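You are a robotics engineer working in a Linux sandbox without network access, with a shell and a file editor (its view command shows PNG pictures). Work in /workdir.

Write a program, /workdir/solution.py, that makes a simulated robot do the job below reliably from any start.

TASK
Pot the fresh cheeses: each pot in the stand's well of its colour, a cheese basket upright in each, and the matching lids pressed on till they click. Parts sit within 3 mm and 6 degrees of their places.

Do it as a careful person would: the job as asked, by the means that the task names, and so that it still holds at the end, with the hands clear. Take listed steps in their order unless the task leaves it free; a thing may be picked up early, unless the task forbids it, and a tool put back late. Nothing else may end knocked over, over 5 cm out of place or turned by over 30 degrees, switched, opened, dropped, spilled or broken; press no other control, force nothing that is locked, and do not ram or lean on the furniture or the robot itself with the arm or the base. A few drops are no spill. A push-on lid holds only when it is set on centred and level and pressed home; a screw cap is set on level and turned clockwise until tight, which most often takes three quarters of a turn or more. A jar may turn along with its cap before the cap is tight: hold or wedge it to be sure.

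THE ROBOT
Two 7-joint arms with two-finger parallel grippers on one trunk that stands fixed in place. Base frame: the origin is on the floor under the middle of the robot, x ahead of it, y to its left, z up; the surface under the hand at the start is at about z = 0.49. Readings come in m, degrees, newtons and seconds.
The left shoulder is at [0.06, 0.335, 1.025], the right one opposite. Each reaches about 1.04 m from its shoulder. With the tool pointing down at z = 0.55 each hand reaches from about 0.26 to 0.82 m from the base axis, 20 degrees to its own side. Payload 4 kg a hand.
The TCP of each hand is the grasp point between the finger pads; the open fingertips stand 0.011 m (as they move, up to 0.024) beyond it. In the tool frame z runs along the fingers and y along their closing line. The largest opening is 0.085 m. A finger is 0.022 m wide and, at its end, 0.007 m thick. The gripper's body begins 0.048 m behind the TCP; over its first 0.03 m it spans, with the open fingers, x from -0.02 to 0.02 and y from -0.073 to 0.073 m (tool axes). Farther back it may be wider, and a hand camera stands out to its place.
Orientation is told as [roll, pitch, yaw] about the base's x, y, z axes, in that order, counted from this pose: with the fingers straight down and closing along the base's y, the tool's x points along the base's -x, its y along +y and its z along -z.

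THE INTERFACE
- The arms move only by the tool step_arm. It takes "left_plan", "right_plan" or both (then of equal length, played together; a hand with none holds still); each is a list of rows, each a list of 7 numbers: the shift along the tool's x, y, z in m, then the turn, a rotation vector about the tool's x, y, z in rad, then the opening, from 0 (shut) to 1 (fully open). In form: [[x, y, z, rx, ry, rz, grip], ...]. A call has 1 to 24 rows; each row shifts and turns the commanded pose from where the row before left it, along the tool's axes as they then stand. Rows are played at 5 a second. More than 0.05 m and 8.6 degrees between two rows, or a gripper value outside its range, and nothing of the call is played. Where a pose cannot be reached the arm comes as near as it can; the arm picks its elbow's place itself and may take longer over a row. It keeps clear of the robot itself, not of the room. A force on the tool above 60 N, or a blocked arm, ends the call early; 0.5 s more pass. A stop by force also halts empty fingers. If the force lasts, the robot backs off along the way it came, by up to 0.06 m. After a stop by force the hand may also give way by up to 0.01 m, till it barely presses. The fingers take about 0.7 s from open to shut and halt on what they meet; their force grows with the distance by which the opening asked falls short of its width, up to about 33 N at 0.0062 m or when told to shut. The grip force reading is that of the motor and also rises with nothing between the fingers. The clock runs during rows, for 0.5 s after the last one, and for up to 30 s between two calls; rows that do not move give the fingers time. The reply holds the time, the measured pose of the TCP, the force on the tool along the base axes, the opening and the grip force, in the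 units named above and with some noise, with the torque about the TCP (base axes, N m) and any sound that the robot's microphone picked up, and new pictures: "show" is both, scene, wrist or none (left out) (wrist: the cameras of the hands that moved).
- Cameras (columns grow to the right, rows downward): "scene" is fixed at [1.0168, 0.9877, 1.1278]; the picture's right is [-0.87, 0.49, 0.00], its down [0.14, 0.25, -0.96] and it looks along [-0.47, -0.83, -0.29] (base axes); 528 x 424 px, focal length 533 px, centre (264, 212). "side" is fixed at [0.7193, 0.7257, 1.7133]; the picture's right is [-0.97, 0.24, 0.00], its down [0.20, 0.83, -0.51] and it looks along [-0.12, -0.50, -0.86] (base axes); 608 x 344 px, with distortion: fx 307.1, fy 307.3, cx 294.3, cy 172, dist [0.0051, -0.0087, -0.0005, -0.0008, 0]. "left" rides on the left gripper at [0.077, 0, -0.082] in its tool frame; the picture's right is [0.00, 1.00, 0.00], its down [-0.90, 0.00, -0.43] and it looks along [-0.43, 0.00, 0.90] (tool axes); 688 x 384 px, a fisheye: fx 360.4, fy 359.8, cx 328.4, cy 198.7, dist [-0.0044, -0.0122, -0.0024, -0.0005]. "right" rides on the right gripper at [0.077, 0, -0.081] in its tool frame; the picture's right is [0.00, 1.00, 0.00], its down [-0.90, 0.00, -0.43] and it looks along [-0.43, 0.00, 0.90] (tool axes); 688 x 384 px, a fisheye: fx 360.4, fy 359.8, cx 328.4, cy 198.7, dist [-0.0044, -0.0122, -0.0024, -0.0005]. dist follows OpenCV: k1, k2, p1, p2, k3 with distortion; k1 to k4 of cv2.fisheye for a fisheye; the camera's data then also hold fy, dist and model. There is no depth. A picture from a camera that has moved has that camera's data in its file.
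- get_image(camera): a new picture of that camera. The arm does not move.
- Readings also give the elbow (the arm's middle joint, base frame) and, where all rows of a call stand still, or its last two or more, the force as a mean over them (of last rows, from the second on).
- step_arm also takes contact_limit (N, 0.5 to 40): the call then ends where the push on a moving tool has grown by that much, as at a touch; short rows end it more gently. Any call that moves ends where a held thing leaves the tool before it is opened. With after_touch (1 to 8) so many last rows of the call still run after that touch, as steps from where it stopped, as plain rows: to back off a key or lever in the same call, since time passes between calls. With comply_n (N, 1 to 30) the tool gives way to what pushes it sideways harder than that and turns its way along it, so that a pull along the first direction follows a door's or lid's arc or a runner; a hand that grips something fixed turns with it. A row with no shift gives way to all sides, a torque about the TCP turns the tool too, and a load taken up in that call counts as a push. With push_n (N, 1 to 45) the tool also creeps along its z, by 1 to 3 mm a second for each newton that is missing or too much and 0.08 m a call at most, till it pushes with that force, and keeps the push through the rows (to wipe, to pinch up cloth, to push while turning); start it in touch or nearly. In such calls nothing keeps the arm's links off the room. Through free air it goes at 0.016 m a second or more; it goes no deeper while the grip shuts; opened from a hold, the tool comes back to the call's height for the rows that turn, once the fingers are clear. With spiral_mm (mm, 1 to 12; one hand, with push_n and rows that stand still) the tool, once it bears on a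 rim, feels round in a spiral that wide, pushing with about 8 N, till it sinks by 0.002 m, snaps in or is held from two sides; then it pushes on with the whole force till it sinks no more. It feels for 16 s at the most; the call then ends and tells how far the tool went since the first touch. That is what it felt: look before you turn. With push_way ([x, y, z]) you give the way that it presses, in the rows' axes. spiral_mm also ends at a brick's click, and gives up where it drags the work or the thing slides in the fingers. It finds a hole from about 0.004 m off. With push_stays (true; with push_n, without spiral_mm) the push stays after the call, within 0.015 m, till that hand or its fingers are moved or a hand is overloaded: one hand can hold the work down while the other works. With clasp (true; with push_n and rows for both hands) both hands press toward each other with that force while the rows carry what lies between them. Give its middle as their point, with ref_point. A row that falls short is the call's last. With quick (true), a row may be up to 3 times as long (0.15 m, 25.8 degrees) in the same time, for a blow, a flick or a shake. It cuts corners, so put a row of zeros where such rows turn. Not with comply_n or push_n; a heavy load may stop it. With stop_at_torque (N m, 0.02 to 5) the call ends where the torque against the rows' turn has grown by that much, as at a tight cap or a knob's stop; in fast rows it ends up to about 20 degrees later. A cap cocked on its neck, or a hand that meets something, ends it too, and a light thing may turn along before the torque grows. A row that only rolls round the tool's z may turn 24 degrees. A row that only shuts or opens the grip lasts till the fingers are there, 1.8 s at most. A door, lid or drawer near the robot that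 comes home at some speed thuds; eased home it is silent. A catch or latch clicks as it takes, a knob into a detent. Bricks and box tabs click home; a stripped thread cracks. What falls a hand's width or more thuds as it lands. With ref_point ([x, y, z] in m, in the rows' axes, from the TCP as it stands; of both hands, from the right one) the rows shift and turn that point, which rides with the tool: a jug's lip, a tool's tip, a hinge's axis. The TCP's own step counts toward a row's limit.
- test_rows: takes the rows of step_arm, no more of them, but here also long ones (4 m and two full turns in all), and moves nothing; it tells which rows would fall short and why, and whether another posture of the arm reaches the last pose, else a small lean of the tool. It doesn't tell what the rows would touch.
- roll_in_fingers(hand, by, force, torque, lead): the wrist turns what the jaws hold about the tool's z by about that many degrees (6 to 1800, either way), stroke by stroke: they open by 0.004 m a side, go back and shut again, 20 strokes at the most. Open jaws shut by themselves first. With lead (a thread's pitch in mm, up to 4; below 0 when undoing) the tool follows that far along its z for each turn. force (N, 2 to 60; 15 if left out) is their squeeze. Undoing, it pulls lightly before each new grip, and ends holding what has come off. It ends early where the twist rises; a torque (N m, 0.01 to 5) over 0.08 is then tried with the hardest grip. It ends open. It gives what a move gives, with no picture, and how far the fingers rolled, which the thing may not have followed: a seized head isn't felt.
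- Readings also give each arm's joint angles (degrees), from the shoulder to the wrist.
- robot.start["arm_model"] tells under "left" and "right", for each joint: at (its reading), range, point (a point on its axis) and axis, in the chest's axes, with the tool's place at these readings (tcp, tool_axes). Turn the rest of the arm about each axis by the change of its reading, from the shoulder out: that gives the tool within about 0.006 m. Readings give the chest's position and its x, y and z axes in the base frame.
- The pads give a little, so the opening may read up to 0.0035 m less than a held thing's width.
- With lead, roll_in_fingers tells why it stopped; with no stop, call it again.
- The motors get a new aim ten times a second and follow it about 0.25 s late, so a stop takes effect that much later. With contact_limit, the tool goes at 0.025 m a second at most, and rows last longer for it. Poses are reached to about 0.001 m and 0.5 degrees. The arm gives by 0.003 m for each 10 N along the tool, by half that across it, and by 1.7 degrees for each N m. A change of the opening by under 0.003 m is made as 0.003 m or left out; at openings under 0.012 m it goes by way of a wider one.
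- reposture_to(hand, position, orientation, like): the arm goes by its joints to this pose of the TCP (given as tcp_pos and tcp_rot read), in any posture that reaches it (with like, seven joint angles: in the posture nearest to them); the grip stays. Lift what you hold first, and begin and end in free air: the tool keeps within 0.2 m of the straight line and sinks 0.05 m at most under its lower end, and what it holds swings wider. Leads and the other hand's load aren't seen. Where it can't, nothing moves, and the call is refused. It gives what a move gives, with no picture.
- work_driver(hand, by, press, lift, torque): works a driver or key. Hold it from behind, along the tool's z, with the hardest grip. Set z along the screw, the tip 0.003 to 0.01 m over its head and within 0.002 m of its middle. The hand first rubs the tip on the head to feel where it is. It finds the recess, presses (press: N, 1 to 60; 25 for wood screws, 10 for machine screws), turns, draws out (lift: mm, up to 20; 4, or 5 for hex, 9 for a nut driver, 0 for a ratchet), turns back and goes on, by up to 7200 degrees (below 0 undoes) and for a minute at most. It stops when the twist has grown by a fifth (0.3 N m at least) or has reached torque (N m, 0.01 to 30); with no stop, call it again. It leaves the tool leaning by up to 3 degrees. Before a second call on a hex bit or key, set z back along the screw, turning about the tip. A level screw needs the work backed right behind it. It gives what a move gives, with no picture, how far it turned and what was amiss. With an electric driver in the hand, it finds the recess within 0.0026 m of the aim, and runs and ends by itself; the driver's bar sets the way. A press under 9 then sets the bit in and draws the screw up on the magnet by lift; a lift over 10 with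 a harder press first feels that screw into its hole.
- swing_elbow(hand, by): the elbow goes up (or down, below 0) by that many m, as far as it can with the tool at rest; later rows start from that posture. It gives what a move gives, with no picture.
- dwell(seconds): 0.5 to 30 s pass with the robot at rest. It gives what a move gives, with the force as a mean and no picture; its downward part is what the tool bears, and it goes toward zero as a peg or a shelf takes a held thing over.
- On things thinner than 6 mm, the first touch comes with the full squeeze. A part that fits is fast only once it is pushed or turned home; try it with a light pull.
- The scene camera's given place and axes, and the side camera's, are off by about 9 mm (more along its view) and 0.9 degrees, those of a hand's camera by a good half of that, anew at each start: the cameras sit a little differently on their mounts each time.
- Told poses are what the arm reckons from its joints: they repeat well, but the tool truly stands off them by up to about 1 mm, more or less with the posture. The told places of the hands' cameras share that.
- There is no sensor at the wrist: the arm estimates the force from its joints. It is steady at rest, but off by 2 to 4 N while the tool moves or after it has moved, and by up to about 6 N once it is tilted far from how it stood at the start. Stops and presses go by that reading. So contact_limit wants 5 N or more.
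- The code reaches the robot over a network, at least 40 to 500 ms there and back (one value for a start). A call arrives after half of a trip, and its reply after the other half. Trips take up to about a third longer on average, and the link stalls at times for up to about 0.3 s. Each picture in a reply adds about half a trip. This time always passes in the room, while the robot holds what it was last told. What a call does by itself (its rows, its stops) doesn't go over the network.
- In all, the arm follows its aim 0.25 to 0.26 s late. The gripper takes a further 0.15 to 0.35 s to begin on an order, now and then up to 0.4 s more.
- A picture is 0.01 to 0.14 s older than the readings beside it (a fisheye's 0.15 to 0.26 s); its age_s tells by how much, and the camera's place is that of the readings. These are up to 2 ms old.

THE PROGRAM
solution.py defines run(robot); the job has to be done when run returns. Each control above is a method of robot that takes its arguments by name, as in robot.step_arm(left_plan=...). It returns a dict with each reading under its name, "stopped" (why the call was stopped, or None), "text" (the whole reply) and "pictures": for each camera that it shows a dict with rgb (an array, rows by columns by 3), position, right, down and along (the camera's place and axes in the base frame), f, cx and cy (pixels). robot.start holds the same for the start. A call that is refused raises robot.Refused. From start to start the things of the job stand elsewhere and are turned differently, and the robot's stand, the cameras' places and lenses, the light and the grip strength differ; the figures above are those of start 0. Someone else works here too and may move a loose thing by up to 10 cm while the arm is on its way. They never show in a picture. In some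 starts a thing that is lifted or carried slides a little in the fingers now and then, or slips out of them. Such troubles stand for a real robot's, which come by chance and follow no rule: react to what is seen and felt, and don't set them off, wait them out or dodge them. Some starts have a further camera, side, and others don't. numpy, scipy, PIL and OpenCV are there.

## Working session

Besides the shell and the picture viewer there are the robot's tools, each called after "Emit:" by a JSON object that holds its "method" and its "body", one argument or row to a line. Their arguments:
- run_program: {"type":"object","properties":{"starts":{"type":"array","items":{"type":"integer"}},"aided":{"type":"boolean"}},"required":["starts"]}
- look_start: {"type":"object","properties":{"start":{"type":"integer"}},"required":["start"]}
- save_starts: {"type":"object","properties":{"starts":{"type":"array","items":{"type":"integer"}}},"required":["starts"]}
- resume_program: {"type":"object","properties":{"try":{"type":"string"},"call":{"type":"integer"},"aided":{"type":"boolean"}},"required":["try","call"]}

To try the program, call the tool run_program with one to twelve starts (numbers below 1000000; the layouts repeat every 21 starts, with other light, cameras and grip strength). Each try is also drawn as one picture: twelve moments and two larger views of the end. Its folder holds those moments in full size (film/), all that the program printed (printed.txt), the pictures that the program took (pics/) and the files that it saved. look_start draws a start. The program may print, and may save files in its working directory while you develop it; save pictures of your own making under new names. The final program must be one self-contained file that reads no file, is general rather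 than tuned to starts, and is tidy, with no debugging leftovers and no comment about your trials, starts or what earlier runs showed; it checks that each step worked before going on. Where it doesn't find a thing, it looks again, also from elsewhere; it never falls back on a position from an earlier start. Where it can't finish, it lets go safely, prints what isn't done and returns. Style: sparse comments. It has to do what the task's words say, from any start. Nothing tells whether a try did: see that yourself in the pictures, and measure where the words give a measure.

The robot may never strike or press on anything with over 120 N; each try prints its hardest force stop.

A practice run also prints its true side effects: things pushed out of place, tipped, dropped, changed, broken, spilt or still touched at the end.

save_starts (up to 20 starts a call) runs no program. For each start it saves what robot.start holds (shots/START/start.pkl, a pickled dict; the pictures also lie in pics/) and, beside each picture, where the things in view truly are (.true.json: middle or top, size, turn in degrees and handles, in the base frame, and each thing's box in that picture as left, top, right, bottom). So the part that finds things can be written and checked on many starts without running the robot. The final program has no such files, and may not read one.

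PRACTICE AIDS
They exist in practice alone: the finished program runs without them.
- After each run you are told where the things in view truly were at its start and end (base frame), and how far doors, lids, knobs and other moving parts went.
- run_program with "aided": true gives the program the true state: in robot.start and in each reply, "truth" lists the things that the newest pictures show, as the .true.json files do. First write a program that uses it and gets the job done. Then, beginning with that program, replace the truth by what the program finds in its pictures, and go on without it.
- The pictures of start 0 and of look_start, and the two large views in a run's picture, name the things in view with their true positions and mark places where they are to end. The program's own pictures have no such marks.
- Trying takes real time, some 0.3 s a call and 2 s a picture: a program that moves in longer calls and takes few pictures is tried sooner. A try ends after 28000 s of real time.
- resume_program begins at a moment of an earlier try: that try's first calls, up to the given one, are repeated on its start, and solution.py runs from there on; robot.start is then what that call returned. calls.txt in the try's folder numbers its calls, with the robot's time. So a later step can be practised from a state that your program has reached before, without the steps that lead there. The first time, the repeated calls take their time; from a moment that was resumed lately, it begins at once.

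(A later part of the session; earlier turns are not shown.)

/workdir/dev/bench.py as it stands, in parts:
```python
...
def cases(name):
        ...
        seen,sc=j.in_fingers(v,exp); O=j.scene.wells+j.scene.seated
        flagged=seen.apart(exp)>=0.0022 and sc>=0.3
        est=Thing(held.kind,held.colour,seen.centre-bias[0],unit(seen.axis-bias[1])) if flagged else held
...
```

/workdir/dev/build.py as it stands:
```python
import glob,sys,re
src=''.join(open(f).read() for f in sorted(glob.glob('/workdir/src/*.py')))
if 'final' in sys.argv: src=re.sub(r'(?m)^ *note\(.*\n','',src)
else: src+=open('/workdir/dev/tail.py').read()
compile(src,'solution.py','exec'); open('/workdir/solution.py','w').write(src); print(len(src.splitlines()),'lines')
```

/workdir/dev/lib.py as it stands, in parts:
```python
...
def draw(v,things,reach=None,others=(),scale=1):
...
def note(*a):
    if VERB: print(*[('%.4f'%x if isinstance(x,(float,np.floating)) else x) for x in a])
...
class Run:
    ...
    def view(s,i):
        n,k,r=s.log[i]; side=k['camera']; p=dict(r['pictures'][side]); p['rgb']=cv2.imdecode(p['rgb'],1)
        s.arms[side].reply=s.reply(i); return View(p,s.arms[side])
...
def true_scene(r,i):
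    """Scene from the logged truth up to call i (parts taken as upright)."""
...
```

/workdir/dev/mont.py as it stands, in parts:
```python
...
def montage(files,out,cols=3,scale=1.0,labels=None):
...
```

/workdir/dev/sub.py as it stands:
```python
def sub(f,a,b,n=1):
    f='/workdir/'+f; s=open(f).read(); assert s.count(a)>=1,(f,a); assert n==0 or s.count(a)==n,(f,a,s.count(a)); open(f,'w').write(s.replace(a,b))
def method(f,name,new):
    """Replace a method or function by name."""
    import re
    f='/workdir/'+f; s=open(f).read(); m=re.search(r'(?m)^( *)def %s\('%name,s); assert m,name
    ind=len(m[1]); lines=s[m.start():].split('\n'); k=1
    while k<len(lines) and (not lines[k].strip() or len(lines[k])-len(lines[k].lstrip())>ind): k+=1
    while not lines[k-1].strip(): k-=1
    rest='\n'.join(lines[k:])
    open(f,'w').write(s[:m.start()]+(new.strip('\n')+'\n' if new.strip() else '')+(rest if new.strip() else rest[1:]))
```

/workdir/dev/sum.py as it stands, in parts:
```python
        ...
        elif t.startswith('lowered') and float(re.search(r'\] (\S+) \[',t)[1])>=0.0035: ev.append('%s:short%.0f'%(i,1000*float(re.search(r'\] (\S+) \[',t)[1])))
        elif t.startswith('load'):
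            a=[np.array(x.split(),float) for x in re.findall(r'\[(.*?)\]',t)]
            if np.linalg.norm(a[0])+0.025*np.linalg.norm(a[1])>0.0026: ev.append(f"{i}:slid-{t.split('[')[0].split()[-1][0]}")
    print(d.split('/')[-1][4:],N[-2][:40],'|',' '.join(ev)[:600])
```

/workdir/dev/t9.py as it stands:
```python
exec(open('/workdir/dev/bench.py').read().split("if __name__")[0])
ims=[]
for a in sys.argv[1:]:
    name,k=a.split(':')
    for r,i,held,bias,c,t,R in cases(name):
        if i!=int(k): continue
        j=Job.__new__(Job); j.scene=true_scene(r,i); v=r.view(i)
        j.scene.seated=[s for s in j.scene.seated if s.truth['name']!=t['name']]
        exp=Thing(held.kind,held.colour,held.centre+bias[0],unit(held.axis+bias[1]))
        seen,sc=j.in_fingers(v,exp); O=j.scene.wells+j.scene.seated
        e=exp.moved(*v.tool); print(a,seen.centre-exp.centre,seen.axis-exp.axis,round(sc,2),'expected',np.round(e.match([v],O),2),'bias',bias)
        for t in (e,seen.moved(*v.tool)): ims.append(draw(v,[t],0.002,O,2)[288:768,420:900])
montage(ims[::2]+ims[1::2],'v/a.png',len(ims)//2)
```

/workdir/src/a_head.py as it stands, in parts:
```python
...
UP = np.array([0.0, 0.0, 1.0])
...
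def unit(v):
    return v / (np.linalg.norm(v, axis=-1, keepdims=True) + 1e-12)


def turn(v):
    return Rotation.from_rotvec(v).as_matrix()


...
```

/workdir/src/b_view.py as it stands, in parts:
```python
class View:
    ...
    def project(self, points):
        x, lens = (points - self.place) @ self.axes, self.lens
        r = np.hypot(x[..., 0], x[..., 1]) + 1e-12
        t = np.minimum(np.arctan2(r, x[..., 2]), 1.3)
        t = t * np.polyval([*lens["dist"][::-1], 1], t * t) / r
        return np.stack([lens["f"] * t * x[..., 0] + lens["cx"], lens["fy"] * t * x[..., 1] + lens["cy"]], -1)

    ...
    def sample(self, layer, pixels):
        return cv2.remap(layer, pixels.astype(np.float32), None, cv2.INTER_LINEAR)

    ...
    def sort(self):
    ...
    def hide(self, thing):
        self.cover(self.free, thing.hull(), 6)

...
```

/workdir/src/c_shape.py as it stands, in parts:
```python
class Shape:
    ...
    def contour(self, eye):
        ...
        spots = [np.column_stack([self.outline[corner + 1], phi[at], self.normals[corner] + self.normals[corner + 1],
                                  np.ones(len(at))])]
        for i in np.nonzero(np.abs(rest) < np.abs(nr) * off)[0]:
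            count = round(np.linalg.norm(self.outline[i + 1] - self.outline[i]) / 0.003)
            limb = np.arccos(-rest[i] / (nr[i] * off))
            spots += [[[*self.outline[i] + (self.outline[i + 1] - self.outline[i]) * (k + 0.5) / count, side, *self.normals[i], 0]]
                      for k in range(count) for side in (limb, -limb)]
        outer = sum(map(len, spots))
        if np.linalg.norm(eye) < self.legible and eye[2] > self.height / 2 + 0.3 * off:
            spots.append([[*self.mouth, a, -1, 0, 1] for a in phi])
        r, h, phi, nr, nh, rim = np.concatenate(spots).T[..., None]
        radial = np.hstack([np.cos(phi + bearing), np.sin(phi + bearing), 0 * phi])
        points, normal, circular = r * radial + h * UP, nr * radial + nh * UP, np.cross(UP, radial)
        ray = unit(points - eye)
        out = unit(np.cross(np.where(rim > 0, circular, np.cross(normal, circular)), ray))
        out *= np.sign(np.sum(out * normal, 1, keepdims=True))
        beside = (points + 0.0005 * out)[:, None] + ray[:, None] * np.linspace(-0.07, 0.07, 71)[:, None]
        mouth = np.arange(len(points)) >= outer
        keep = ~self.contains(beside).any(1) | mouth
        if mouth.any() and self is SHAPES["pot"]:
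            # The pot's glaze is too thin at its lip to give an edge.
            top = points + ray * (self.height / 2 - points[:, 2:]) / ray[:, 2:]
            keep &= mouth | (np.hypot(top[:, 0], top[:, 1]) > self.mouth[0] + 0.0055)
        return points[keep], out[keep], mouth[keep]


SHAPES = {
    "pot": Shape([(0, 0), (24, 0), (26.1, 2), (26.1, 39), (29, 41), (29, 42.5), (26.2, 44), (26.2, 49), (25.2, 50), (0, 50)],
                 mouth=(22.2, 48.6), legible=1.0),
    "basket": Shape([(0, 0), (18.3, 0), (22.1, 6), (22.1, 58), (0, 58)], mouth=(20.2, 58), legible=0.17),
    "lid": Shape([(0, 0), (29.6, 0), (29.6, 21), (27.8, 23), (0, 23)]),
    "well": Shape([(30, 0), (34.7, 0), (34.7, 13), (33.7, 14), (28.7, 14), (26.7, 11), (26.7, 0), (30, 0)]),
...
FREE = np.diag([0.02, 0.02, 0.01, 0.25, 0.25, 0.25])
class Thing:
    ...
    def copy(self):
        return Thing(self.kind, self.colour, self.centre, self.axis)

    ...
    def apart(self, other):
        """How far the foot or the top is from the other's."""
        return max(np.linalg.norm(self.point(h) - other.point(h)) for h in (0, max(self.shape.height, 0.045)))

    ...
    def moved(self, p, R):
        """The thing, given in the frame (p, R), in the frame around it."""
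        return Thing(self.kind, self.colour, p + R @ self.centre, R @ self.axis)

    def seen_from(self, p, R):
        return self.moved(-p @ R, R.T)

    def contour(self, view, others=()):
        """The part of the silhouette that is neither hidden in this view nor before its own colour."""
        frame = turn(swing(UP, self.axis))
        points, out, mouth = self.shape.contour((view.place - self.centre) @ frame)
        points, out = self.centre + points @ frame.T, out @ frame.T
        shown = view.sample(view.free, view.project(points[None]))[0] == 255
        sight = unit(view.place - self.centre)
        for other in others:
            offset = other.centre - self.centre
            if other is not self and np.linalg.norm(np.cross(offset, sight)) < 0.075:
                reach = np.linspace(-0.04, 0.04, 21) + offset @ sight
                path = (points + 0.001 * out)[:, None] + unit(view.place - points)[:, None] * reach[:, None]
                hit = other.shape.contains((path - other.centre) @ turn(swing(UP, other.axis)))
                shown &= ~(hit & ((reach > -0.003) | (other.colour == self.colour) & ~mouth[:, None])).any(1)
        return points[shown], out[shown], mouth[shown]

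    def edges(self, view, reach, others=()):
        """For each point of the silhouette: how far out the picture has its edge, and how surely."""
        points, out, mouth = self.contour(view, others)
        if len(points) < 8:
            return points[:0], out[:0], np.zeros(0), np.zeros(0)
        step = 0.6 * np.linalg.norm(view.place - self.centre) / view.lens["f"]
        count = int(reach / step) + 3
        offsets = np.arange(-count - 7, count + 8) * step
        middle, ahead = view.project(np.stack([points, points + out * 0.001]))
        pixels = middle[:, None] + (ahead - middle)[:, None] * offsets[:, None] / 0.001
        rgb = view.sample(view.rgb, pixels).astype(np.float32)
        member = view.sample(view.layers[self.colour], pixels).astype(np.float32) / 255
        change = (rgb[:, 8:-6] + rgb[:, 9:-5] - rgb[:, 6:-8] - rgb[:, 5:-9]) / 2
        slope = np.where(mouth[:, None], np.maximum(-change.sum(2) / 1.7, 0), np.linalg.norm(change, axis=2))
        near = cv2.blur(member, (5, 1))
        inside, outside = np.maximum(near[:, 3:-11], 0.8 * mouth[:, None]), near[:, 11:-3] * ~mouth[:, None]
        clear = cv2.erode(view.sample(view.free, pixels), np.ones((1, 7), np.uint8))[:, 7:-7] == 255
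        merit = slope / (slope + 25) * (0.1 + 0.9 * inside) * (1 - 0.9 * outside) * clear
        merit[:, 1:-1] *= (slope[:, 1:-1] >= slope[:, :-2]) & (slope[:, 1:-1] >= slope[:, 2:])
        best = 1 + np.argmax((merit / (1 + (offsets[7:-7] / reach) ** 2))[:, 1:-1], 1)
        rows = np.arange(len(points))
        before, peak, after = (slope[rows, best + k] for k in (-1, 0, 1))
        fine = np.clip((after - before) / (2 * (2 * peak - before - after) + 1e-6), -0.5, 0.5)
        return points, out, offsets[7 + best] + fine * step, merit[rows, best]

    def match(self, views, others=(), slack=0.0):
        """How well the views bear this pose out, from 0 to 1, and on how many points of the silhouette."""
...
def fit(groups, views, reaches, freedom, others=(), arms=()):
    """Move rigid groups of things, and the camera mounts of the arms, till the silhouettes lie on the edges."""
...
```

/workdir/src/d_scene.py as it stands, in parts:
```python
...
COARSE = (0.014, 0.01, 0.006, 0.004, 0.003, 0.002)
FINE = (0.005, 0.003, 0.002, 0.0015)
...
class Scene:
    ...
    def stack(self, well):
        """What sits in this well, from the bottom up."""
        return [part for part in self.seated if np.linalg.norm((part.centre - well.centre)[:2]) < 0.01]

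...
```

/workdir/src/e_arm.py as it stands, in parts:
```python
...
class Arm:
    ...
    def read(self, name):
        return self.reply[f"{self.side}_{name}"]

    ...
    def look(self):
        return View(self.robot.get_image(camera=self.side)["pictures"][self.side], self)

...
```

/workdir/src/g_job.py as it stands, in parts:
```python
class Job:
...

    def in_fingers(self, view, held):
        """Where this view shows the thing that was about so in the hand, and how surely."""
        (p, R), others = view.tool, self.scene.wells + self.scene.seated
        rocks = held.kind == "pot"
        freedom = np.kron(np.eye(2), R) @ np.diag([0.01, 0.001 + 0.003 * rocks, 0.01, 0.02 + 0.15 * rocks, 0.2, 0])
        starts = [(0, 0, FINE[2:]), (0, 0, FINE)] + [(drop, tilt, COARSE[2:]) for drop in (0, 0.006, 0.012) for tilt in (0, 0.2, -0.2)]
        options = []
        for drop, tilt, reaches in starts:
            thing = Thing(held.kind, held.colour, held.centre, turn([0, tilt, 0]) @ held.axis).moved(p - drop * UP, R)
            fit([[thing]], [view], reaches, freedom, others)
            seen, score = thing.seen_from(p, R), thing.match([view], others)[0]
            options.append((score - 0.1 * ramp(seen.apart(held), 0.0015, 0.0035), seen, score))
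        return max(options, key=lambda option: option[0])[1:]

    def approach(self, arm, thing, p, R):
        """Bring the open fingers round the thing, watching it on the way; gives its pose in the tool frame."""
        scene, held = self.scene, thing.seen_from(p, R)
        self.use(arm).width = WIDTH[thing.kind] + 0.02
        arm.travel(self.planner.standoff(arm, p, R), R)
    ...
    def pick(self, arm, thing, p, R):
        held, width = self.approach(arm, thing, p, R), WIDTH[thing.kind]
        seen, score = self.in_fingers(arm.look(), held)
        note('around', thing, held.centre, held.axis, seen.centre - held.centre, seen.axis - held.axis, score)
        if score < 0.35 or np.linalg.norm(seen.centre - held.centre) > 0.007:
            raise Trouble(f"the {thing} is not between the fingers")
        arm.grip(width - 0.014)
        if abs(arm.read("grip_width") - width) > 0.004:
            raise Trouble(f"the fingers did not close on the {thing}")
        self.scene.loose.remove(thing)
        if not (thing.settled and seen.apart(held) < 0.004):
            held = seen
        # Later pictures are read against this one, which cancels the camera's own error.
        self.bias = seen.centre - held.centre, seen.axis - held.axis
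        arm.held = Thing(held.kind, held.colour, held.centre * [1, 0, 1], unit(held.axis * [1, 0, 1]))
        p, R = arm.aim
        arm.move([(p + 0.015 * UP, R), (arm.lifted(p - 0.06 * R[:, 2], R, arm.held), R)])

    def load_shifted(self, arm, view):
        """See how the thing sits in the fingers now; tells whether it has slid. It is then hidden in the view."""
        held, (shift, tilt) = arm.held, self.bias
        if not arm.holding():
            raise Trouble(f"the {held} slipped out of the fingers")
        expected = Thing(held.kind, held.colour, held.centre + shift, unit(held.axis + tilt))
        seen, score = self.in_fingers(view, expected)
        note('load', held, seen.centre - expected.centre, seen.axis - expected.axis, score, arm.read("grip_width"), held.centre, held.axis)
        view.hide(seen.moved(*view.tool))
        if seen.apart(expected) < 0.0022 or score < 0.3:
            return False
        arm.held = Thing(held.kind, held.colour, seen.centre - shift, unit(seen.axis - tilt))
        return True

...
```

```bash
cd /workdir; cat > /tmp/e.py <<'EOF'
import sys; sys.path.insert(0,'/workdir/dev')
from sub import *
method('src/g_job.py','in_fingers','''
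    def in_fingers(self, view, held):
        """Where the view shows the thing that was about so in the hand: the pose, its score and the old pose's."""
        (p, R), others = view.tool, self.scene.wells + self.scene.seated
        rocks = held.kind == "pot"
        freedom = np.kron(np.eye(2), R) @ np.diag([0.01, 0.001 + 0.003 * rocks, 0.01, 0.02 + 0.15 * rocks, 0.2, 0])
        before, usual = held.moved(p, R).match([view], others)
        if usual < 12:
            return held, 0.0, 0.0
        slips = itertools.product((-0.005, 0, 0.006, 0.012), (0, 0.15, -0.15), [COARSE[2:]])
        options = []
        for drop, tilt, reaches in ((0, 0, FINE[2:]), (0, 0, FINE), *slips):
            thing = Thing(held.kind, held.colour, held.centre, turn([0, tilt, 0]) @ held.axis).moved(p - drop * UP, R)
            fit([[thing]], [view], reaches, freedom, others)
            score, count = thing.match([view], others)
            options.append((thing.seen_from(p, R), score / (1 + max(usual - count, 0) / (2 * count + 6))))
        return *max(options, key=lambda option: option[1] - 10 * option[0].apart(held)), before
''')
sub('src/g_job.py','seen, score = self.in_fingers(arm.look(), held)','seen, score, _ = self.in_fingers(arm.look(), held)')
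sub('src/g_job.py','seen, score = self.in_fingers(view, expected)','seen, score, before = self.in_fingers(view, expected)')
sub('src/g_job.py','if seen.apart(expected) < 0.0022 or score < 0.3:','if seen.apart(expected) < 0.0022 or score < max(before + 0.2, 0.35):')
sub('src/g_job.py','''        view.hide(seen.moved(*view.tool))
        if seen.apart(expected) < 0.0022 or score < max(before + 0.2, 0.35):
            return False
        arm.held = Thing(held.kind, held.colour, seen.centre - shift, unit(seen.axis - tilt))
        return True''','''        slid = seen.apart(expected) > 0.0022 and score > max(before + 0.2, 0.35)
        if slid:
            arm.held = Thing(held.kind, held.colour, seen.centre - shift, unit(seen.axis - tilt))
            note('SLID', held)
        view.hide(arm.held.moved(*view.tool))
        return slid''')
sub('src/c_shape.py','eye[2] > self.height / 2 + 0.3 * off','eye[2] > self.height / 2 + 0.17 * off')
sub('src/c_shape.py','if mouth.any() and self is SHAPES["pot"]:','if self is SHAPES["pot"] and eye[2] > self.height / 2 + 0.05 * off:')
sub('dev/bench.py',"seen,sc=j.in_fingers(v,exp)","seen,sc,bf=j.in_fingers(v,exp)")
sub('dev/bench.py',"flagged=seen.apart(exp)>=0.0022 and sc>=0.3","flagged=seen.apart(exp)>=0.0022 and sc>max(bf+.2,.35)")
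sub('dev/t9.py',"seen,sc=j.in_fingers(v,exp)","seen,sc,bf=j.in_fingers(v,exp)")
sub('dev/sum.py','''        elif t.startswith('load'):
            a=[np.array(x.split(),float) for x in re.findall(r'\\[(.*?)\\]',t)]
            if np.linalg.norm(a[0])+0.025*np.linalg.norm(a[1])>0.0026: ev.append(f"{i}:slid-{t.split('[')[0].split()[-1][0]}")''','''        elif t.startswith('SLID'): ev.append(f"{i}:slid-{t.split()[-1][0]}")''')
EOF
python3 /tmp/e.py; export OMP_NUM_THREADS=1 OPENBLAS_NUM_THREADS=1
(python3 dev/bench.py 008_start211 008_start216 008_start229 008_start232 008_start233 008_start238 >/tmp/a & python3 dev/bench.py 007_start10 007_start16 007_start211 007_start213 007_start214 007_start216 007_start229 007_start230 > /tmp/b; wait); grep -h FLAG /tmp/a /tmp/b
```

```text
211 113 basket FLAG true move [0.6 0.1 5.3] err [0.4 0.2 0.5] tilt 0/0 sc 0.69 n 83 89
211 283 lid FLAG true move [-0.3 -0.6 -2.3] err [-1.1 -0.1  0.2] tilt 1/1 sc 0.85 n 41 42
216 46 pot FLAG true move [-0.3  0.8  1.7] err [-1.6  0.3  0.7] tilt 1/0 sc 0.86 n 40 43
216 54 pot FLAG true move [-1.   0.5  1.5] err [-1.1  0.5  0.9] tilt 2/1 sc 0.87 n 40 43
216 56 pot FLAG true move [-0.5  0.6  1.9] err [-1.3  0.4  0.4] tilt 1/0 sc 0.89 n 41 43
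216 58 pot FLAG true move [-0.5  0.6  1.9] err [-1.5  0.5  0.6] tilt 1/0 sc 0.87 n 41 43
216 112 pot FLAG true move [-9.2  0.4 -2.7] err [0.7 0.3 3.7] tilt 18/22 sc 0.59 n 56 88
216 134 pot FLAG true move [ 0.8 -0.3 -0.8] err [ 0.9 -0.3  0.8] tilt 2/0 sc 0.71 n 60 60
216 136 pot FLAG true move [ 1.  -0.3 -0.2] err [0.8 0.  0. ] tilt 1/0 sc 0.82 n 60 59
216 276 lid FLAG true move [-0.9  0.7 -5.2] err [ 2.3 -0.6  2. ] tilt 7/0 sc 0.82 n 28 29
229 62 pot FLAG true move [-3.8 -1.   2.1] err [0.7 0.2 0.9] tilt 2/2 sc 0.85 n 80 85
229 93 pot FLAG true move [-4.6 -0.5  1.8] err [ 0.5 -0.7  1.5] tilt 2/2 sc 0.86 n 79 83
232 180 basket FLAG true move [-1.1  0.2  2.2] err [-0.5 -0.8  0.9] tilt 0/1 sc 0.80 n 97 98
232 182 basket FLAG true move [1.  0.2 3.7] err [-0.6 -0.5  0.4] tilt 5/5 sc 0.85 n 64 100
233 46 pot FLAG true move [ 1.5  0.  -0.3] err [0.4 0.3 0.9] tilt 2/0 sc 0.77 n 65 61
233 48 pot FLAG true move [ 1.6 -0.  -0.2] err [0.4 0.1 0.5] tilt 2/0 sc 0.74 n 57 51
233 88 pot FLAG true move [ 0.3  0.5 -0.8] err [ 1.5 -1.  -0.2] tilt 1/0 sc 0.83 n 46 44
233 192 lid FLAG true move [-0.2 -0.1 -1.3] err [0.  0.3 1.2] tilt 5/0 sc 0.83 n 31 29
233 194 lid FLAG true move [ 0.5 -0.2 -1.3] err [-0.9  0.6  1.3] tilt 5/0 sc 0.71 n 27 25
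233 263 lid FLAG true move [-2.1  0.5 -3.9] err [ 1.4 -0.3  0.1] tilt 7/1 sc 0.70 n 27 19
10 77 pot FLAG true move [ 1.1 -1.1  0.3] err [-1.1  1.2  2. ] tilt 81/81 sc 0.79 n 47 61
10 97 pot FLAG true move [ 1.  -0.7  1.3] err [ 1.1  1.1 -2.4] tilt 4/2 sc 0.88 n 41 41
10 353 lid FLAG true move [-0.4  0.3  0.4] err [-1.4 -0.4  1.3] tilt 1/0 sc 0.77 n 27 38
10 361 lid FLAG true move [ 2.1  0.1 -1.7] err [0.3 0.6 0.4] tilt 3/5 sc 0.89 n 48 49
10 363 lid FLAG true move [-0.   0.2  0.1] err [ 0.2  0.6 -1.3] tilt 4/2 sc 0.88 n 25 38
211 51 pot FLAG true move [-0.5 -0.6  5.7] err [ 0.6 -0.1  0.2] tilt 0/0 sc 0.90 n 83 86
211 69 pot FLAG true move [-1.1  0.8  5.5] err [ 0.5  0.3 -0.1] tilt 3/3 sc 0.79 n 76 78
211 77 pot FLAG true move [ 0.1  2.8 -1.7] err [-0.3 -0.2 -0.6] tilt 9/12 sc 0.69 n 78 81
211 79 pot FLAG true move [-1.7  3.4  2.3] err [-0.1 -0.4 -0.8] tilt 15/17 sc 0.77 n 62 75
211 86 pot FLAG true move [-1.5  3.3  3.2] err [ 0.4 -0.7 -0.2] tilt 17/19 sc 0.65 n 64 79
211 88 pot FLAG true move [-2.7  3.7  1.4] err [ 0.7 -1.   0.1] tilt 15/17 sc 0.65 n 70 82
211 94 pot FLAG true move [-1.9  4.   1.6] err [-0.5 -0.7 -0.5] tilt 15/17 sc 0.71 n 70 80
211 100 pot FLAG true move [-2.5  3.6  1.7] err [0.3 0.6 0.3] tilt 18/18 sc 0.84 n 66 81
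211 102 pot FLAG true move [-3.2  3.6  3.3] err [0.2 0.1 0.9] tilt 20/19 sc 0.87 n 60 77
211 109 pot FLAG true move [-3.3  4.   3.7] err [ 2.3 -2.  -2.6] tilt 19/20 sc 0.66 n 60 72
211 111 pot FLAG true move [-4.1  3.8  3.8] err [ 2.2 -1.8 -2.4] tilt 17/17 sc 0.61 n 64 74
211 118 pot FLAG true move [-4.1  4.2  3.4] err [ 0.2 -0.4  0.6] tilt 17/17 sc 0.79 n 64 80
216 134 pot FLAG true move [ 0.1 -0.3  0.2] err [0.8 0.9 1.7] tilt 1/0 sc 0.68 n 67 67
229 319 lid FLAG true move [ 0.1  0.1 -1.4] err [1.5 0.2 0.6] tilt 5/0 sc 0.76 n 37 37
230 111 pot FLAG true move [ 0.5 -0.3  1.9] err [ 0.1 -0.6 -0.5] tilt 3/1 sc 0.62 n 56 57
```

```bash
cd /workdir; cat > /tmp/e.py <<'EOF'
import sys; sys.path.insert(0,'/workdir/dev')
from sub import *
sub('src/c_shape.py','''        sight = unit(view.place - self.centre)
''','''        sight, front, alike = unit(view.place - self.centre), np.full(len(points), -np.inf), np.zeros(len(points), bool)
''')
sub('src/c_shape.py','''                shown &= ~(hit & ((reach > -0.003) | (other.colour == self.colour) & ~mouth[:, None])).any(1)
''','''                nearest = np.where(hit, reach, -np.inf).max(1)
                front, alike = np.maximum(front, nearest), np.where(nearest > front, other.colour == self.colour, alike)
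        shown &= (front < -0.003) & (mouth | ~alike)
''')
EOF
python3 /tmp/e.py; export OMP_NUM_THREADS=1 OPENBLAS_NUM_THREADS=1
(python3 dev/bench.py 008_start211 008_start216 008_start229 008_start232 008_start233 008_start238 >/tmp/a & python3 dev/bench.py 007_start10 007_start16 007_start211 007_start213 007_start214 007_start216 007_start229 007_start230 > /tmp/b; wait); grep -h lid /tmp/a /tmp/b
```

```text
211 283 lid FLAG true move [-0.3 -0.6 -2.3] err [-1.1 -0.1  0.2] tilt 1/1 sc 0.85 n 41 42
216 276 lid FLAG true move [-0.9  0.7 -5.2] err [ 0.8 -0.5  1.3] tilt 1/0 sc 0.87 n 32 31
216 283 lid  true move [-2.3  0.1 -0.1] err [ 2.3 -0.1  0.1] tilt 0/1 sc 0.88 n 28 28
216 285 lid  true move [-2.7  0.5 -1. ] err [ 2.7 -0.5  1. ] tilt 0/1 sc 0.76 n 24 23
229 313 lid  true move [ 0.5  0.5 -2. ] err [-0.5 -0.5  2. ] tilt 0/0 sc 0.79 n 49 47
229 315 lid  true move [ 0.2  0.2 -2.2] err [-0.2 -0.2  2.2] tilt 0/0 sc 0.76 n 36 35
233 194 lid FLAG true move [ 0.5 -0.2 -1.3] err [-0.9  0.6  1.3] tilt 5/0 sc 0.71 n 27 25
233 263 lid FLAG true move [-2.1  0.5 -3.9] err [ 1.  -0.2  0.1] tilt 8/1 sc 0.81 n 27 27
233 265 lid  true move [-1.5 -0.7 -1. ] err [1.5 0.7 1. ] tilt 0/8 sc 0.75 n 21 18
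233 267 lid  true move [ 0.1 -0.6 -0.4] err [-0.1  0.6  0.4] tilt 0/6 sc 0.78 n 18 18
233 269 lid  true move [-0.5 -0.2 -0.3] err [0.5 0.2 0.3] tilt 0/5 sc 0.73 n 13 13
10 353 lid FLAG true move [-0.4  0.3  0.4] err [-1.5 -0.4  1.3] tilt 1/0 sc 0.76 n 34 44
10 355 lid  true move [ 2.4  0.5 -1.3] err [-2.4 -0.5  1.3] tilt 0/1 sc 0.72 n 48 47
10 361 lid FLAG true move [ 2.1  0.1 -1.7] err [0.3 0.6 0.4] tilt 3/5 sc 0.89 n 48 49
10 363 lid FLAG true move [-0.   0.2  0.1] err [ 0.3  0.6 -1.4] tilt 4/2 sc 0.77 n 45 45
214 318 lid  true move [ 3.6 -0.1 -1.4] err [-3.6  0.1  1.4] tilt 1/1 sc 0.58 n 39 41
229 319 lid FLAG true move [ 0.1  0.1 -1.4] err [1.5 0.2 0.4] tilt 5/0 sc 0.66 n 43 44
229 369 lid FLAG true move [-0.3  0.  -0.6] err [0.3 0.6 1.9] tilt 2/3 sc 0.64 n 43 46
```

```bash
cd /workdir; python3 dev/t9.py 008_start233:194 008_start233:263 007_start229:319 007_start214:318
```

```text
008_start233:194 [-0.  0.  0.] [-0.089 -0.002  0.003] 0.71 expected [ 0.37 27.  ] bias (array([-0.   , -0.001, -0.001]), array([0.022, 0.   , 0.   ]))
008_start233:263 [-0.001  0.    -0.004] [ 0.128 -0.001  0.033] 0.81 expected [ 0.12 27.  ] bias (array([-0.001,  0.   ,  0.001]), array([0.006, 0.001, 0.001]))
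007_start229:319 [ 0.002  0.    -0.001] [-0.08  -0.001 -0.03 ] 0.66 expected [ 0.38 43.  ] bias (array([-0.001, -0.   , -0.   ]), array([ 0.044, -0.002,  0.017]))
007_start214:318 [ 0. -0.  0.] [0.001 0.    0.   ] 0.58 expected [ 0.6 39. ] bias (array([-0.001,  0.   ,  0.   ]), array([0.019, 0.002, 0.007]))
```

View /workdir/v/a.png

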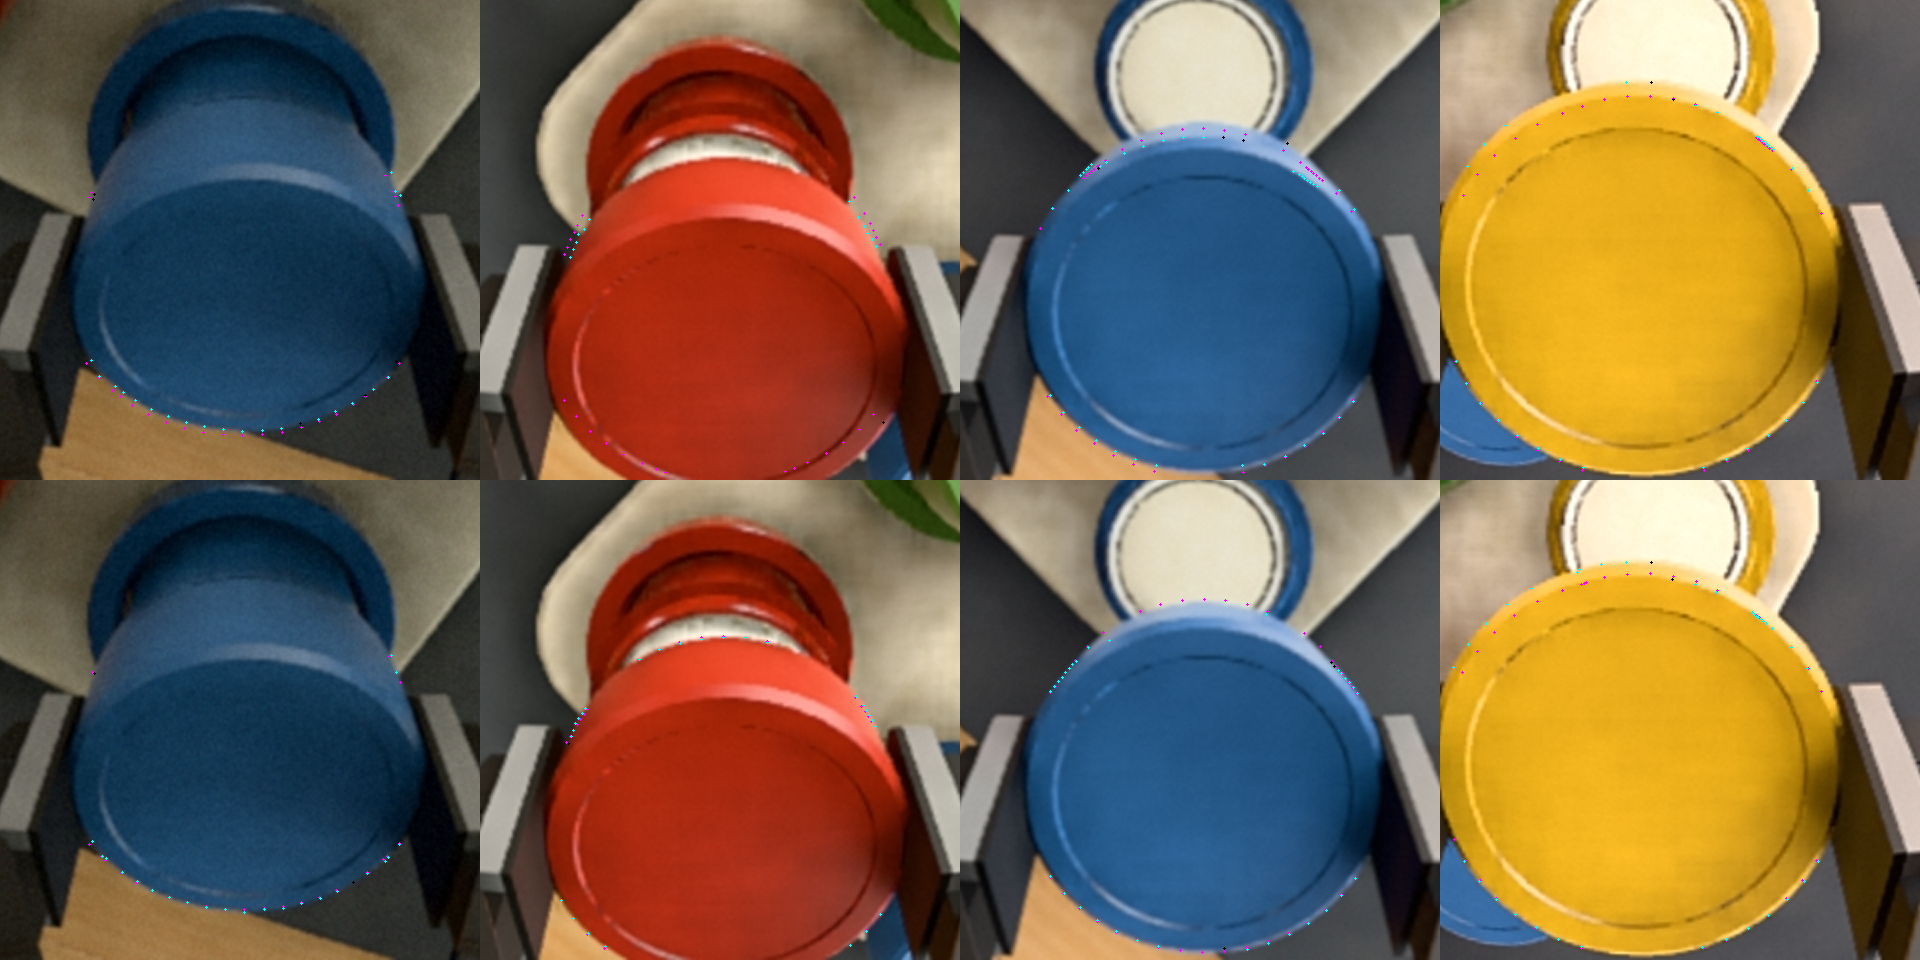

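```bash
cd /workdir; cat > dev/ring.py <<'EOF'
exec(open('/workdir/dev/bench.py').read().split("if __name__")[0])
rs=np.arange(0.019,0.0275,0.0002); phi=np.linspace(0,2*np.pi,96,endpoint=False); acc=[]
for name in sys.argv[1:]:
    for r,i,held,bias,c,t,R in cases(name):
        if held.kind!='lid' or t['tilt']>0: continue
        v=r.view(i); top=np.array(t['centre'])+UP*0.0115
        P=top+rs[None,:,None]*np.stack([np.cos(phi),np.sin(phi),0*phi],1)[:,None]
        g=v.sample(v.rgb,v.project(P)).astype(np.float32).sum(2)
        ridge=np.abs(g[:,4:-4]*2-g[:,:-8]-g[:,8:]); k=ridge[:,:-8].argmax(1); w=ridge[:,:-8].max(1)
        A=np.stack([1+0*phi,np.cos(phi),np.sin(phi)],1); y=rs[4+k]; ww=np.minimum(w,60)*(w>15)
        for _ in range(5):
            x=np.linalg.lstsq(A*ww[:,None],y*ww,rcond=None)[0]; ww=np.minimum(w,60)*(w>15)/(1+((A@x-y)/0.0004)**2)
        acc.append((x[0]*1000,np.percentile(w,25),np.median(w),np.percentile(w,75),np.linalg.norm(v.place-t['centre'])))
a=np.array(acc); print(len(a)); print(np.percentile(a,[10,50,90],axis=0))
EOF
python3 dev/ring.py 008_start211 008_start216 008_start229 008_start232 008_start233 008_start238
```

```text
58
[[ 23.091  23.     37.5    62.8     0.118]
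 [ 23.282  32.875  67.5   121.75    0.124]
 [ 23.591  54.425  98.5   152.85    0.127]]
```

```bash
cd /workdir; cat > /tmp/e.py <<'EOF'
import sys; sys.path.insert(0,'/workdir/dev')
from sub import *
sub('src/c_shape.py','''(27.8, 23), (0, 23)]),''','''(27.8, 23), (0, 23)], mouth=(23.3, 23), legible=0.14),''')
sub('src/c_shape.py','''        slope = np.where(mouth[:, None], np.maximum(-change.sum(2) / 1.7, 0), np.linalg.norm(change, axis=2))
''','''        line = np.abs((2 * rgb[:, 7:-7] - rgb[:, 4:-10] - rgb[:, 10:-4]).sum(2)) / 2.5
        inner = line if self.kind == "lid" else np.maximum(-change.sum(2) / 1.7, 0)
        slope = np.where(mouth[:, None], inner, np.linalg.norm(change, axis=2))
''')
EOF
python3 /tmp/e.py; export OMP_NUM_THREADS=1 OPENBLAS_NUM_THREADS=1
(python3 dev/bench.py 008_start211 008_start216 008_start229 008_start232 008_start233 008_start238 >/tmp/a & python3 dev/bench.py 007_start10 007_start16 007_start211 007_start213 007_start214 007_start216 007_start229 007_start230 > /tmp/b; wait); grep -h lid /tmp/a /tmp/b
```

```text
211 283 lid FLAG true move [-0.3 -0.6 -2.3] err [-1.  -0.2  0. ] tilt 1/1 sc 0.72 n 86 86
216 276 lid FLAG true move [-0.9  0.7 -5.2] err [ 0.8 -0.6  1.4] tilt 1/0 sc 0.75 n 77 75
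216 283 lid  true move [-2.3  0.1 -0.1] err [ 2.3 -0.1  0.1] tilt 0/1 sc 0.79 n 70 72
216 285 lid  true move [-2.7  0.5 -1. ] err [ 2.7 -0.5  1. ] tilt 0/1 sc 0.73 n 66 65
229 313 lid  true move [ 0.5  0.5 -2. ] err [-0.5 -0.5  2. ] tilt 0/0 sc 0.76 n 97 97
229 315 lid  true move [ 0.2  0.2 -2.2] err [-0.2 -0.2  2.2] tilt 0/0 sc 0.76 n 84 82
233 263 lid FLAG true move [-2.1  0.5 -3.9] err [ 1.5 -0.3  0. ] tilt 10/1 sc 0.68 n 74 67
233 265 lid  true move [-1.5 -0.7 -1. ] err [1.5 0.7 1. ] tilt 0/8 sc 0.71 n 59 60
233 267 lid  true move [ 0.1 -0.6 -0.4] err [-0.1  0.6  0.4] tilt 0/6 sc 0.70 n 56 61
233 269 lid  true move [-0.5 -0.2 -0.3] err [0.5 0.2 0.3] tilt 0/5 sc 0.67 n 51 51
10 355 lid  true move [ 2.4  0.5 -1.3] err [-2.4 -0.5  1.3] tilt 0/1 sc 0.84 n 96 93
10 361 lid FLAG true move [ 2.1  0.1 -1.7] err [0.3 0.7 0.3] tilt 3/5 sc 0.89 n 96 95
214 318 lid FLAG true move [ 3.6 -0.1 -1.4] err [-0.2  0.2 -0.3] tilt 2/1 sc 0.80 n 87 77
```

```bash
cd /workdir; cat > /tmp/t.py <<'EOF'
exec(open('/workdir/dev/bench.py').read().split("if __name__")[0])
ims=[]
for r,i,held,bias,c,t,R in cases('008_start233'):
    if i!=263: continue
    j=Job.__new__(Job); j.scene=true_scene(r,i); v=r.view(i); O=j.scene.wells+j.scene.seated
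    exp=Thing(held.kind,held.colour,held.centre+bias[0],unit(held.axis+bias[1])); print(held.centre,held.axis,bias,t)
    seen,sc,bf=j.in_fingers(v,exp); tr=Thing('lid','red',t['centre']); f=tr.copy(); fit([[f]],[v],FINE[1:],FREE,O); print(f.centre-tr.centre,f.axis)
    for x in (tr,f,seen.moved(*v.tool)): print(x.match([v],O)); ims.append(draw(v,[x],0.002,O,3)[540:1152,680:1320])
montage(ims,'v/a.png',3)
EOF
python3 /tmp/t.py
```

```text
[-0.002  0.     0.013] [ 0.18   0.    -0.984] (array([-0.001,  0.   ,  0.001]), array([0.006, 0.001, 0.001])) {'name': 'red pot lid', 'centre': [0.61, 0.167, 0.882], 'size': [0.059, 0.059, 0.023], 'yaw': 123.0, 'tilt': 1, 'foot_top_z': [0.87, 0.894]}
[-0.    -0.    -0.001] [0.018 0.028 0.999]
(np.float64(0.6848882179201419), 60)
(np.float64(0.7110140032202316), 64)
(np.float64(0.7174734714083199), 67)
```

View /workdir/v/a.png

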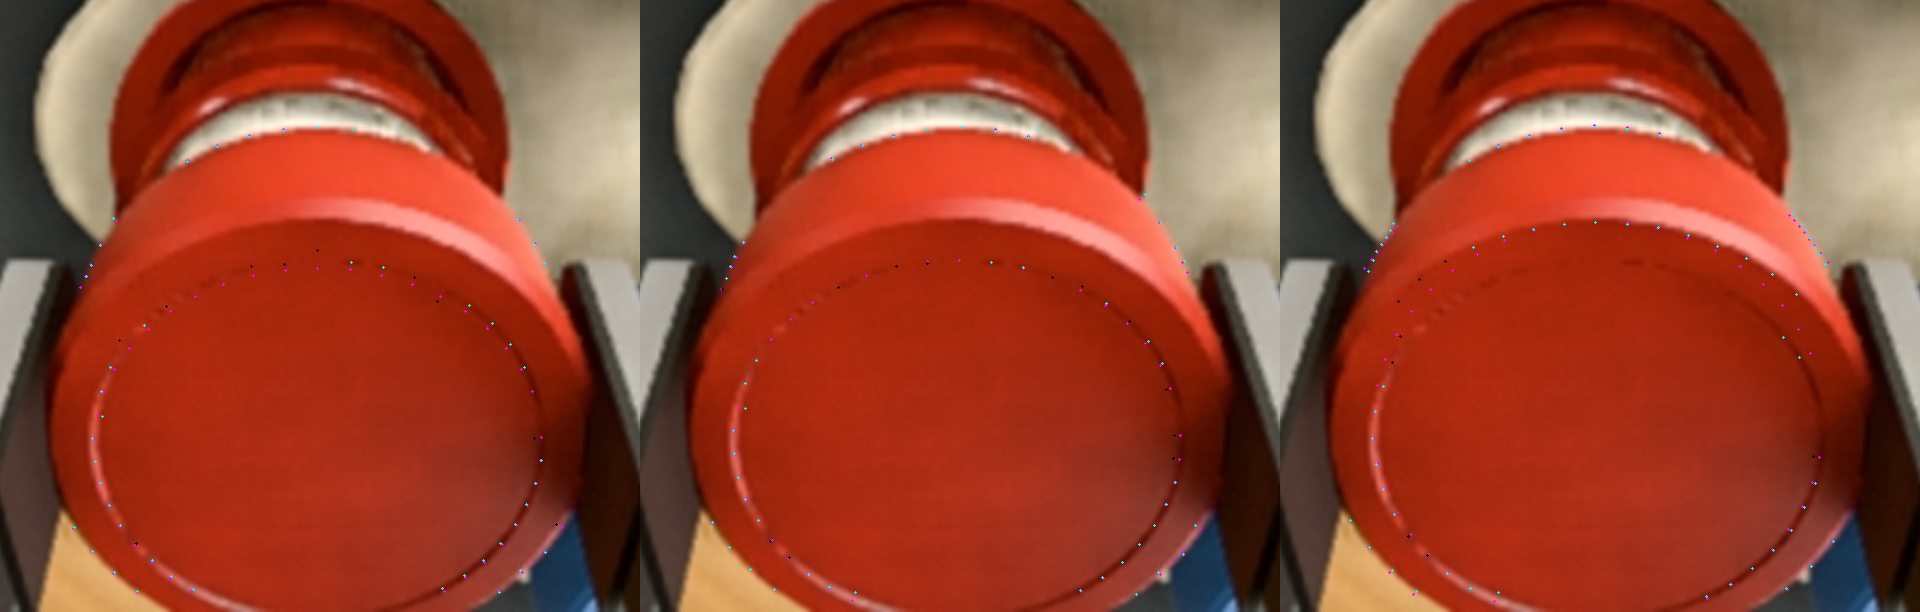

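```bash
cd /workdir; cat > /tmp/e.py <<'EOF'
import sys; sys.path.insert(0,'/workdir/dev')
from sub import *
sub('src/c_shape.py','''        line = np.abs((2 * rgb[:, 7:-7] - rgb[:, 4:-10] - rgb[:, 10:-4]).sum(2)) / 2.5
        inner = line if self.kind == "lid" else np.maximum(-change.sum(2) / 1.7, 0)
''','''        # Inside the silhouette a lid shows a thin line, a pot or a basket a step down into its mouth.
        rise, fall = (rgb[:, 7:-7] - rgb[:, 4:-10]).sum(2), (rgb[:, 7:-7] - rgb[:, 10:-4]).sum(2)
        inner = (np.abs(rise + fall) - np.abs(rise - fall)) / 2 if self.kind == "lid" else -change.sum(2) / 1.7
''')
sub('src/c_shape.py','np.where(mouth[:, None], inner, np.linalg','np.where(mouth[:, None], np.maximum(inner, 0), np.linalg')
EOF
python3 /tmp/e.py; export OMP_NUM_THREADS=1 OPENBLAS_NUM_THREADS=1
(python3 dev/bench.py 008_start211 008_start216 008_start229 008_start232 008_start233 008_start238 >/tmp/a & python3 dev/bench.py 007_start10 007_start16 007_start211 007_start213 007_start214 007_start216 007_start229 007_start230 > /tmp/b; wait); grep -h lid /tmp/a /tmp/b
```

```text
211 283 lid FLAG true move [-0.3 -0.6 -2.3] err [-1.1 -0.2  0.4] tilt 0/1 sc 0.71 n 86 85
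216 276 lid FLAG true move [-0.9  0.7 -5.2] err [ 0.7 -0.6  1.7] tilt 0/0 sc 0.73 n 77 77
216 283 lid  true move [-2.3  0.1 -0.1] err [ 2.3 -0.1  0.1] tilt 0/1 sc 0.76 n 70 72
216 285 lid  true move [-2.7  0.5 -1. ] err [ 2.7 -0.5  1. ] tilt 0/1 sc 0.70 n 66 65
229 313 lid  true move [ 0.5  0.5 -2. ] err [-0.5 -0.5  2. ] tilt 0/0 sc 0.74 n 97 97
229 315 lid  true move [ 0.2  0.2 -2.2] err [-0.2 -0.2  2.2] tilt 0/0 sc 0.75 n 84 82
233 263 lid FLAG true move [-2.1  0.5 -3.9] err [ 0.5 -0.3 -0. ] tilt 1/1 sc 0.67 n 74 63
233 265 lid FLAG true move [-1.5 -0.7 -1. ] err [ 1.   0.3 -0.1] tilt 8/8 sc 0.74 n 59 55
233 267 lid  true move [ 0.1 -0.6 -0.4] err [-0.1  0.6  0.4] tilt 0/6 sc 0.72 n 56 57
233 269 lid  true move [-0.5 -0.2 -0.3] err [0.5 0.2 0.3] tilt 0/5 sc 0.71 n 51 51
10 355 lid FLAG true move [ 2.4  0.5 -1.3] err [-1.3 -0.1  0.6] tilt 3/1 sc 0.82 n 96 95
10 361 lid FLAG true move [ 2.1  0.1 -1.7] err [0.4 0.7 0.2] tilt 3/5 sc 0.89 n 96 95
214 318 lid FLAG true move [ 3.6 -0.1 -1.4] err [-0.   0.2 -0.4] tilt 1/1 sc 0.83 n 87 86
```

```bash
cd /workdir; grep -n "^\[1[34][0-9] " runs/008_start238/notes.txt | cut -c1-200 | tail -22; python3 - <<'EOF'
import re,glob,numpy as np,collections
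S=collections.defaultdict(list)
for f in glob.glob('/workdir/runs/008*/notes.txt'):
    for l in open(f):
        m=re.match(r'\[(\d+) \d+\] (\w+) (.*)',l)
        if not m: continue
        t=m[3]
        if m[2]=='seated': k=re.search(r'\] ([\d.]+) (\d+) free',t); S['seated '+t.split('[')[0].split()[-1]].append((float(k[1]),int(k[2])))
        if m[2]=='near': S['near'].append(tuple(map(float,t.split())))
        if m[2]=='stand': S['stand'].append(tuple(map(float,t.split()[-2:])))
        if m[2]=='confirm': S['confirm '+t.split('[')[0].split()[-1]].append(tuple(map(float,t.split()[-2:])))
        if m[2]=='around': S['around '+t.split('[')[0].split()[-1]].append((float(t.split()[-1]),0))
        if m[2]=='update': S['update '+t.split()[-3]].append(tuple(map(float,t.split()[-2:])))
for k,v in sorted(S.items()): a=np.array(v); print(k,len(a),'low',np.round(np.sort(a[:,0])[:6],2),'med %.2f'%np.median(a[:,0]),'n low',np.sort(a[:,1])[:4])
EOF
```

```text
80:[130 232] put basket [0.38   0.06   0.7991] [-0. -0.  1.] 5.0190 None
81:[133 241] load basket [-0.0002 -0.0002  0.0003] [-0.0022 -0.0007 -0.0039] 0.7404 0.0428 [-0.0058 -0.      0.0128] [ 0.866 -0.    -0.5  ]
82:[135 243] load basket [-0.0004 -0.0004  0.0003] [-0.0028 -0.0007 -0.0048] 0.6917 0.0428 [-0.0058 -0.      0.0128] [ 0.866 -0.    -0.5  ]
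83:[136 245] lowered [ 0.0004 -0.0006 -0.    ] 0.0007 [2.1, 1.1, 4.7] False 
84:[137 245] load basket [-0.0009 -0.0003  0.01  ] [-0.1358 -0.0009 -0.1841] 0.7835 0.0428 [-0.0058 -0.      0.0128] [ 0.866 -0.    -0.5  ]
85:[140 248] load basket [ 0.0006  0.0003 -0.0001] [0.0002 0.0012 0.0002] 0.7555 0.0428 [-0.0067 -0.0003  0.0229] [ 0.7297 -0.0009 -0.6837]
86:[141 249] lowered [-0.0006  0.0004 -0.    ] -0.0014 [1.2, -0.5, 0.4] False 
87:[142 249] load basket [ 0.0003 -0.0001  0.    ] [-0.0004 -0.0003 -0.0004] 0.7780 0.0428 [-0.0067 -0.0003  0.0229] [ 0.7297 -0.0009 -0.6837]
88:[145 253] confirm basket [ 0.0171 -0.0078  0.    ] 0.9537 82
89:[145 253] TROUBLE the basket did not stay where it was put
around basket 31 low [0.63 0.77 0.81 0.81 0.89 0.89] med 0.96 n low [0. 0. 0. 0.]
around lid 24 low [0.73 0.78 0.78 0.79 0.79 0.79] med 0.86 n low [0. 0. 0. 0.]
around pot 29 low [0.7  0.73 0.78 0.78 0.78 0.78] med 0.86 n low [0. 0. 0. 0.]
confirm basket 67 low [0.78 0.79 0.85 0.87 0.88 0.88] med 0.96 n low [48. 48. 48. 48.]
confirm lid 50 low [0.03 0.74 0.74 0.78 0.78 0.79] med 0.87 n low [48. 48. 48. 48.]
confirm pot 62 low [0.48 0.54 0.71 0.74 0.77 0.8 ] med 0.91 n low [73. 79. 80. 81.]
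near 78 low [0.62 0.64 0.66 0.66 0.67 0.67] med 0.76 n low [57. 58. 59. 60.]
seated basket 32 low [0. 0. 0. 0. 0. 0.] med 0.79 n low [0. 0. 0. 0.]
seated lid 72 low [0.   0.   0.7  0.76 0.78 0.79] med 0.86 n low [ 0.  0.  9. 20.]
seated pot 30 low [0.   0.   0.   0.88 0.89 0.9 ] med 0.92 n low [ 0.  0.  0. 50.]
stand 181 low [0.7  0.73 0.73 0.73 0.73 0.74] med 0.80 n low [113. 122. 162. 166.]
update basket 6 low [0.16 0.54 0.74 0.86 0.89 0.96] med 0.80 n low [133. 148. 156. 246.]
update lid 10 low [0.02 0.82 0.82 0.82 0.82 0.85] med 0.83 n low [ 64. 126. 127. 131.]
update pot 2 low [0.8  0.88] med 0.84 n low [176. 243.]
```

```bash
cd /workdir; python3 dev/build.py
```

```text
1310 lines
```

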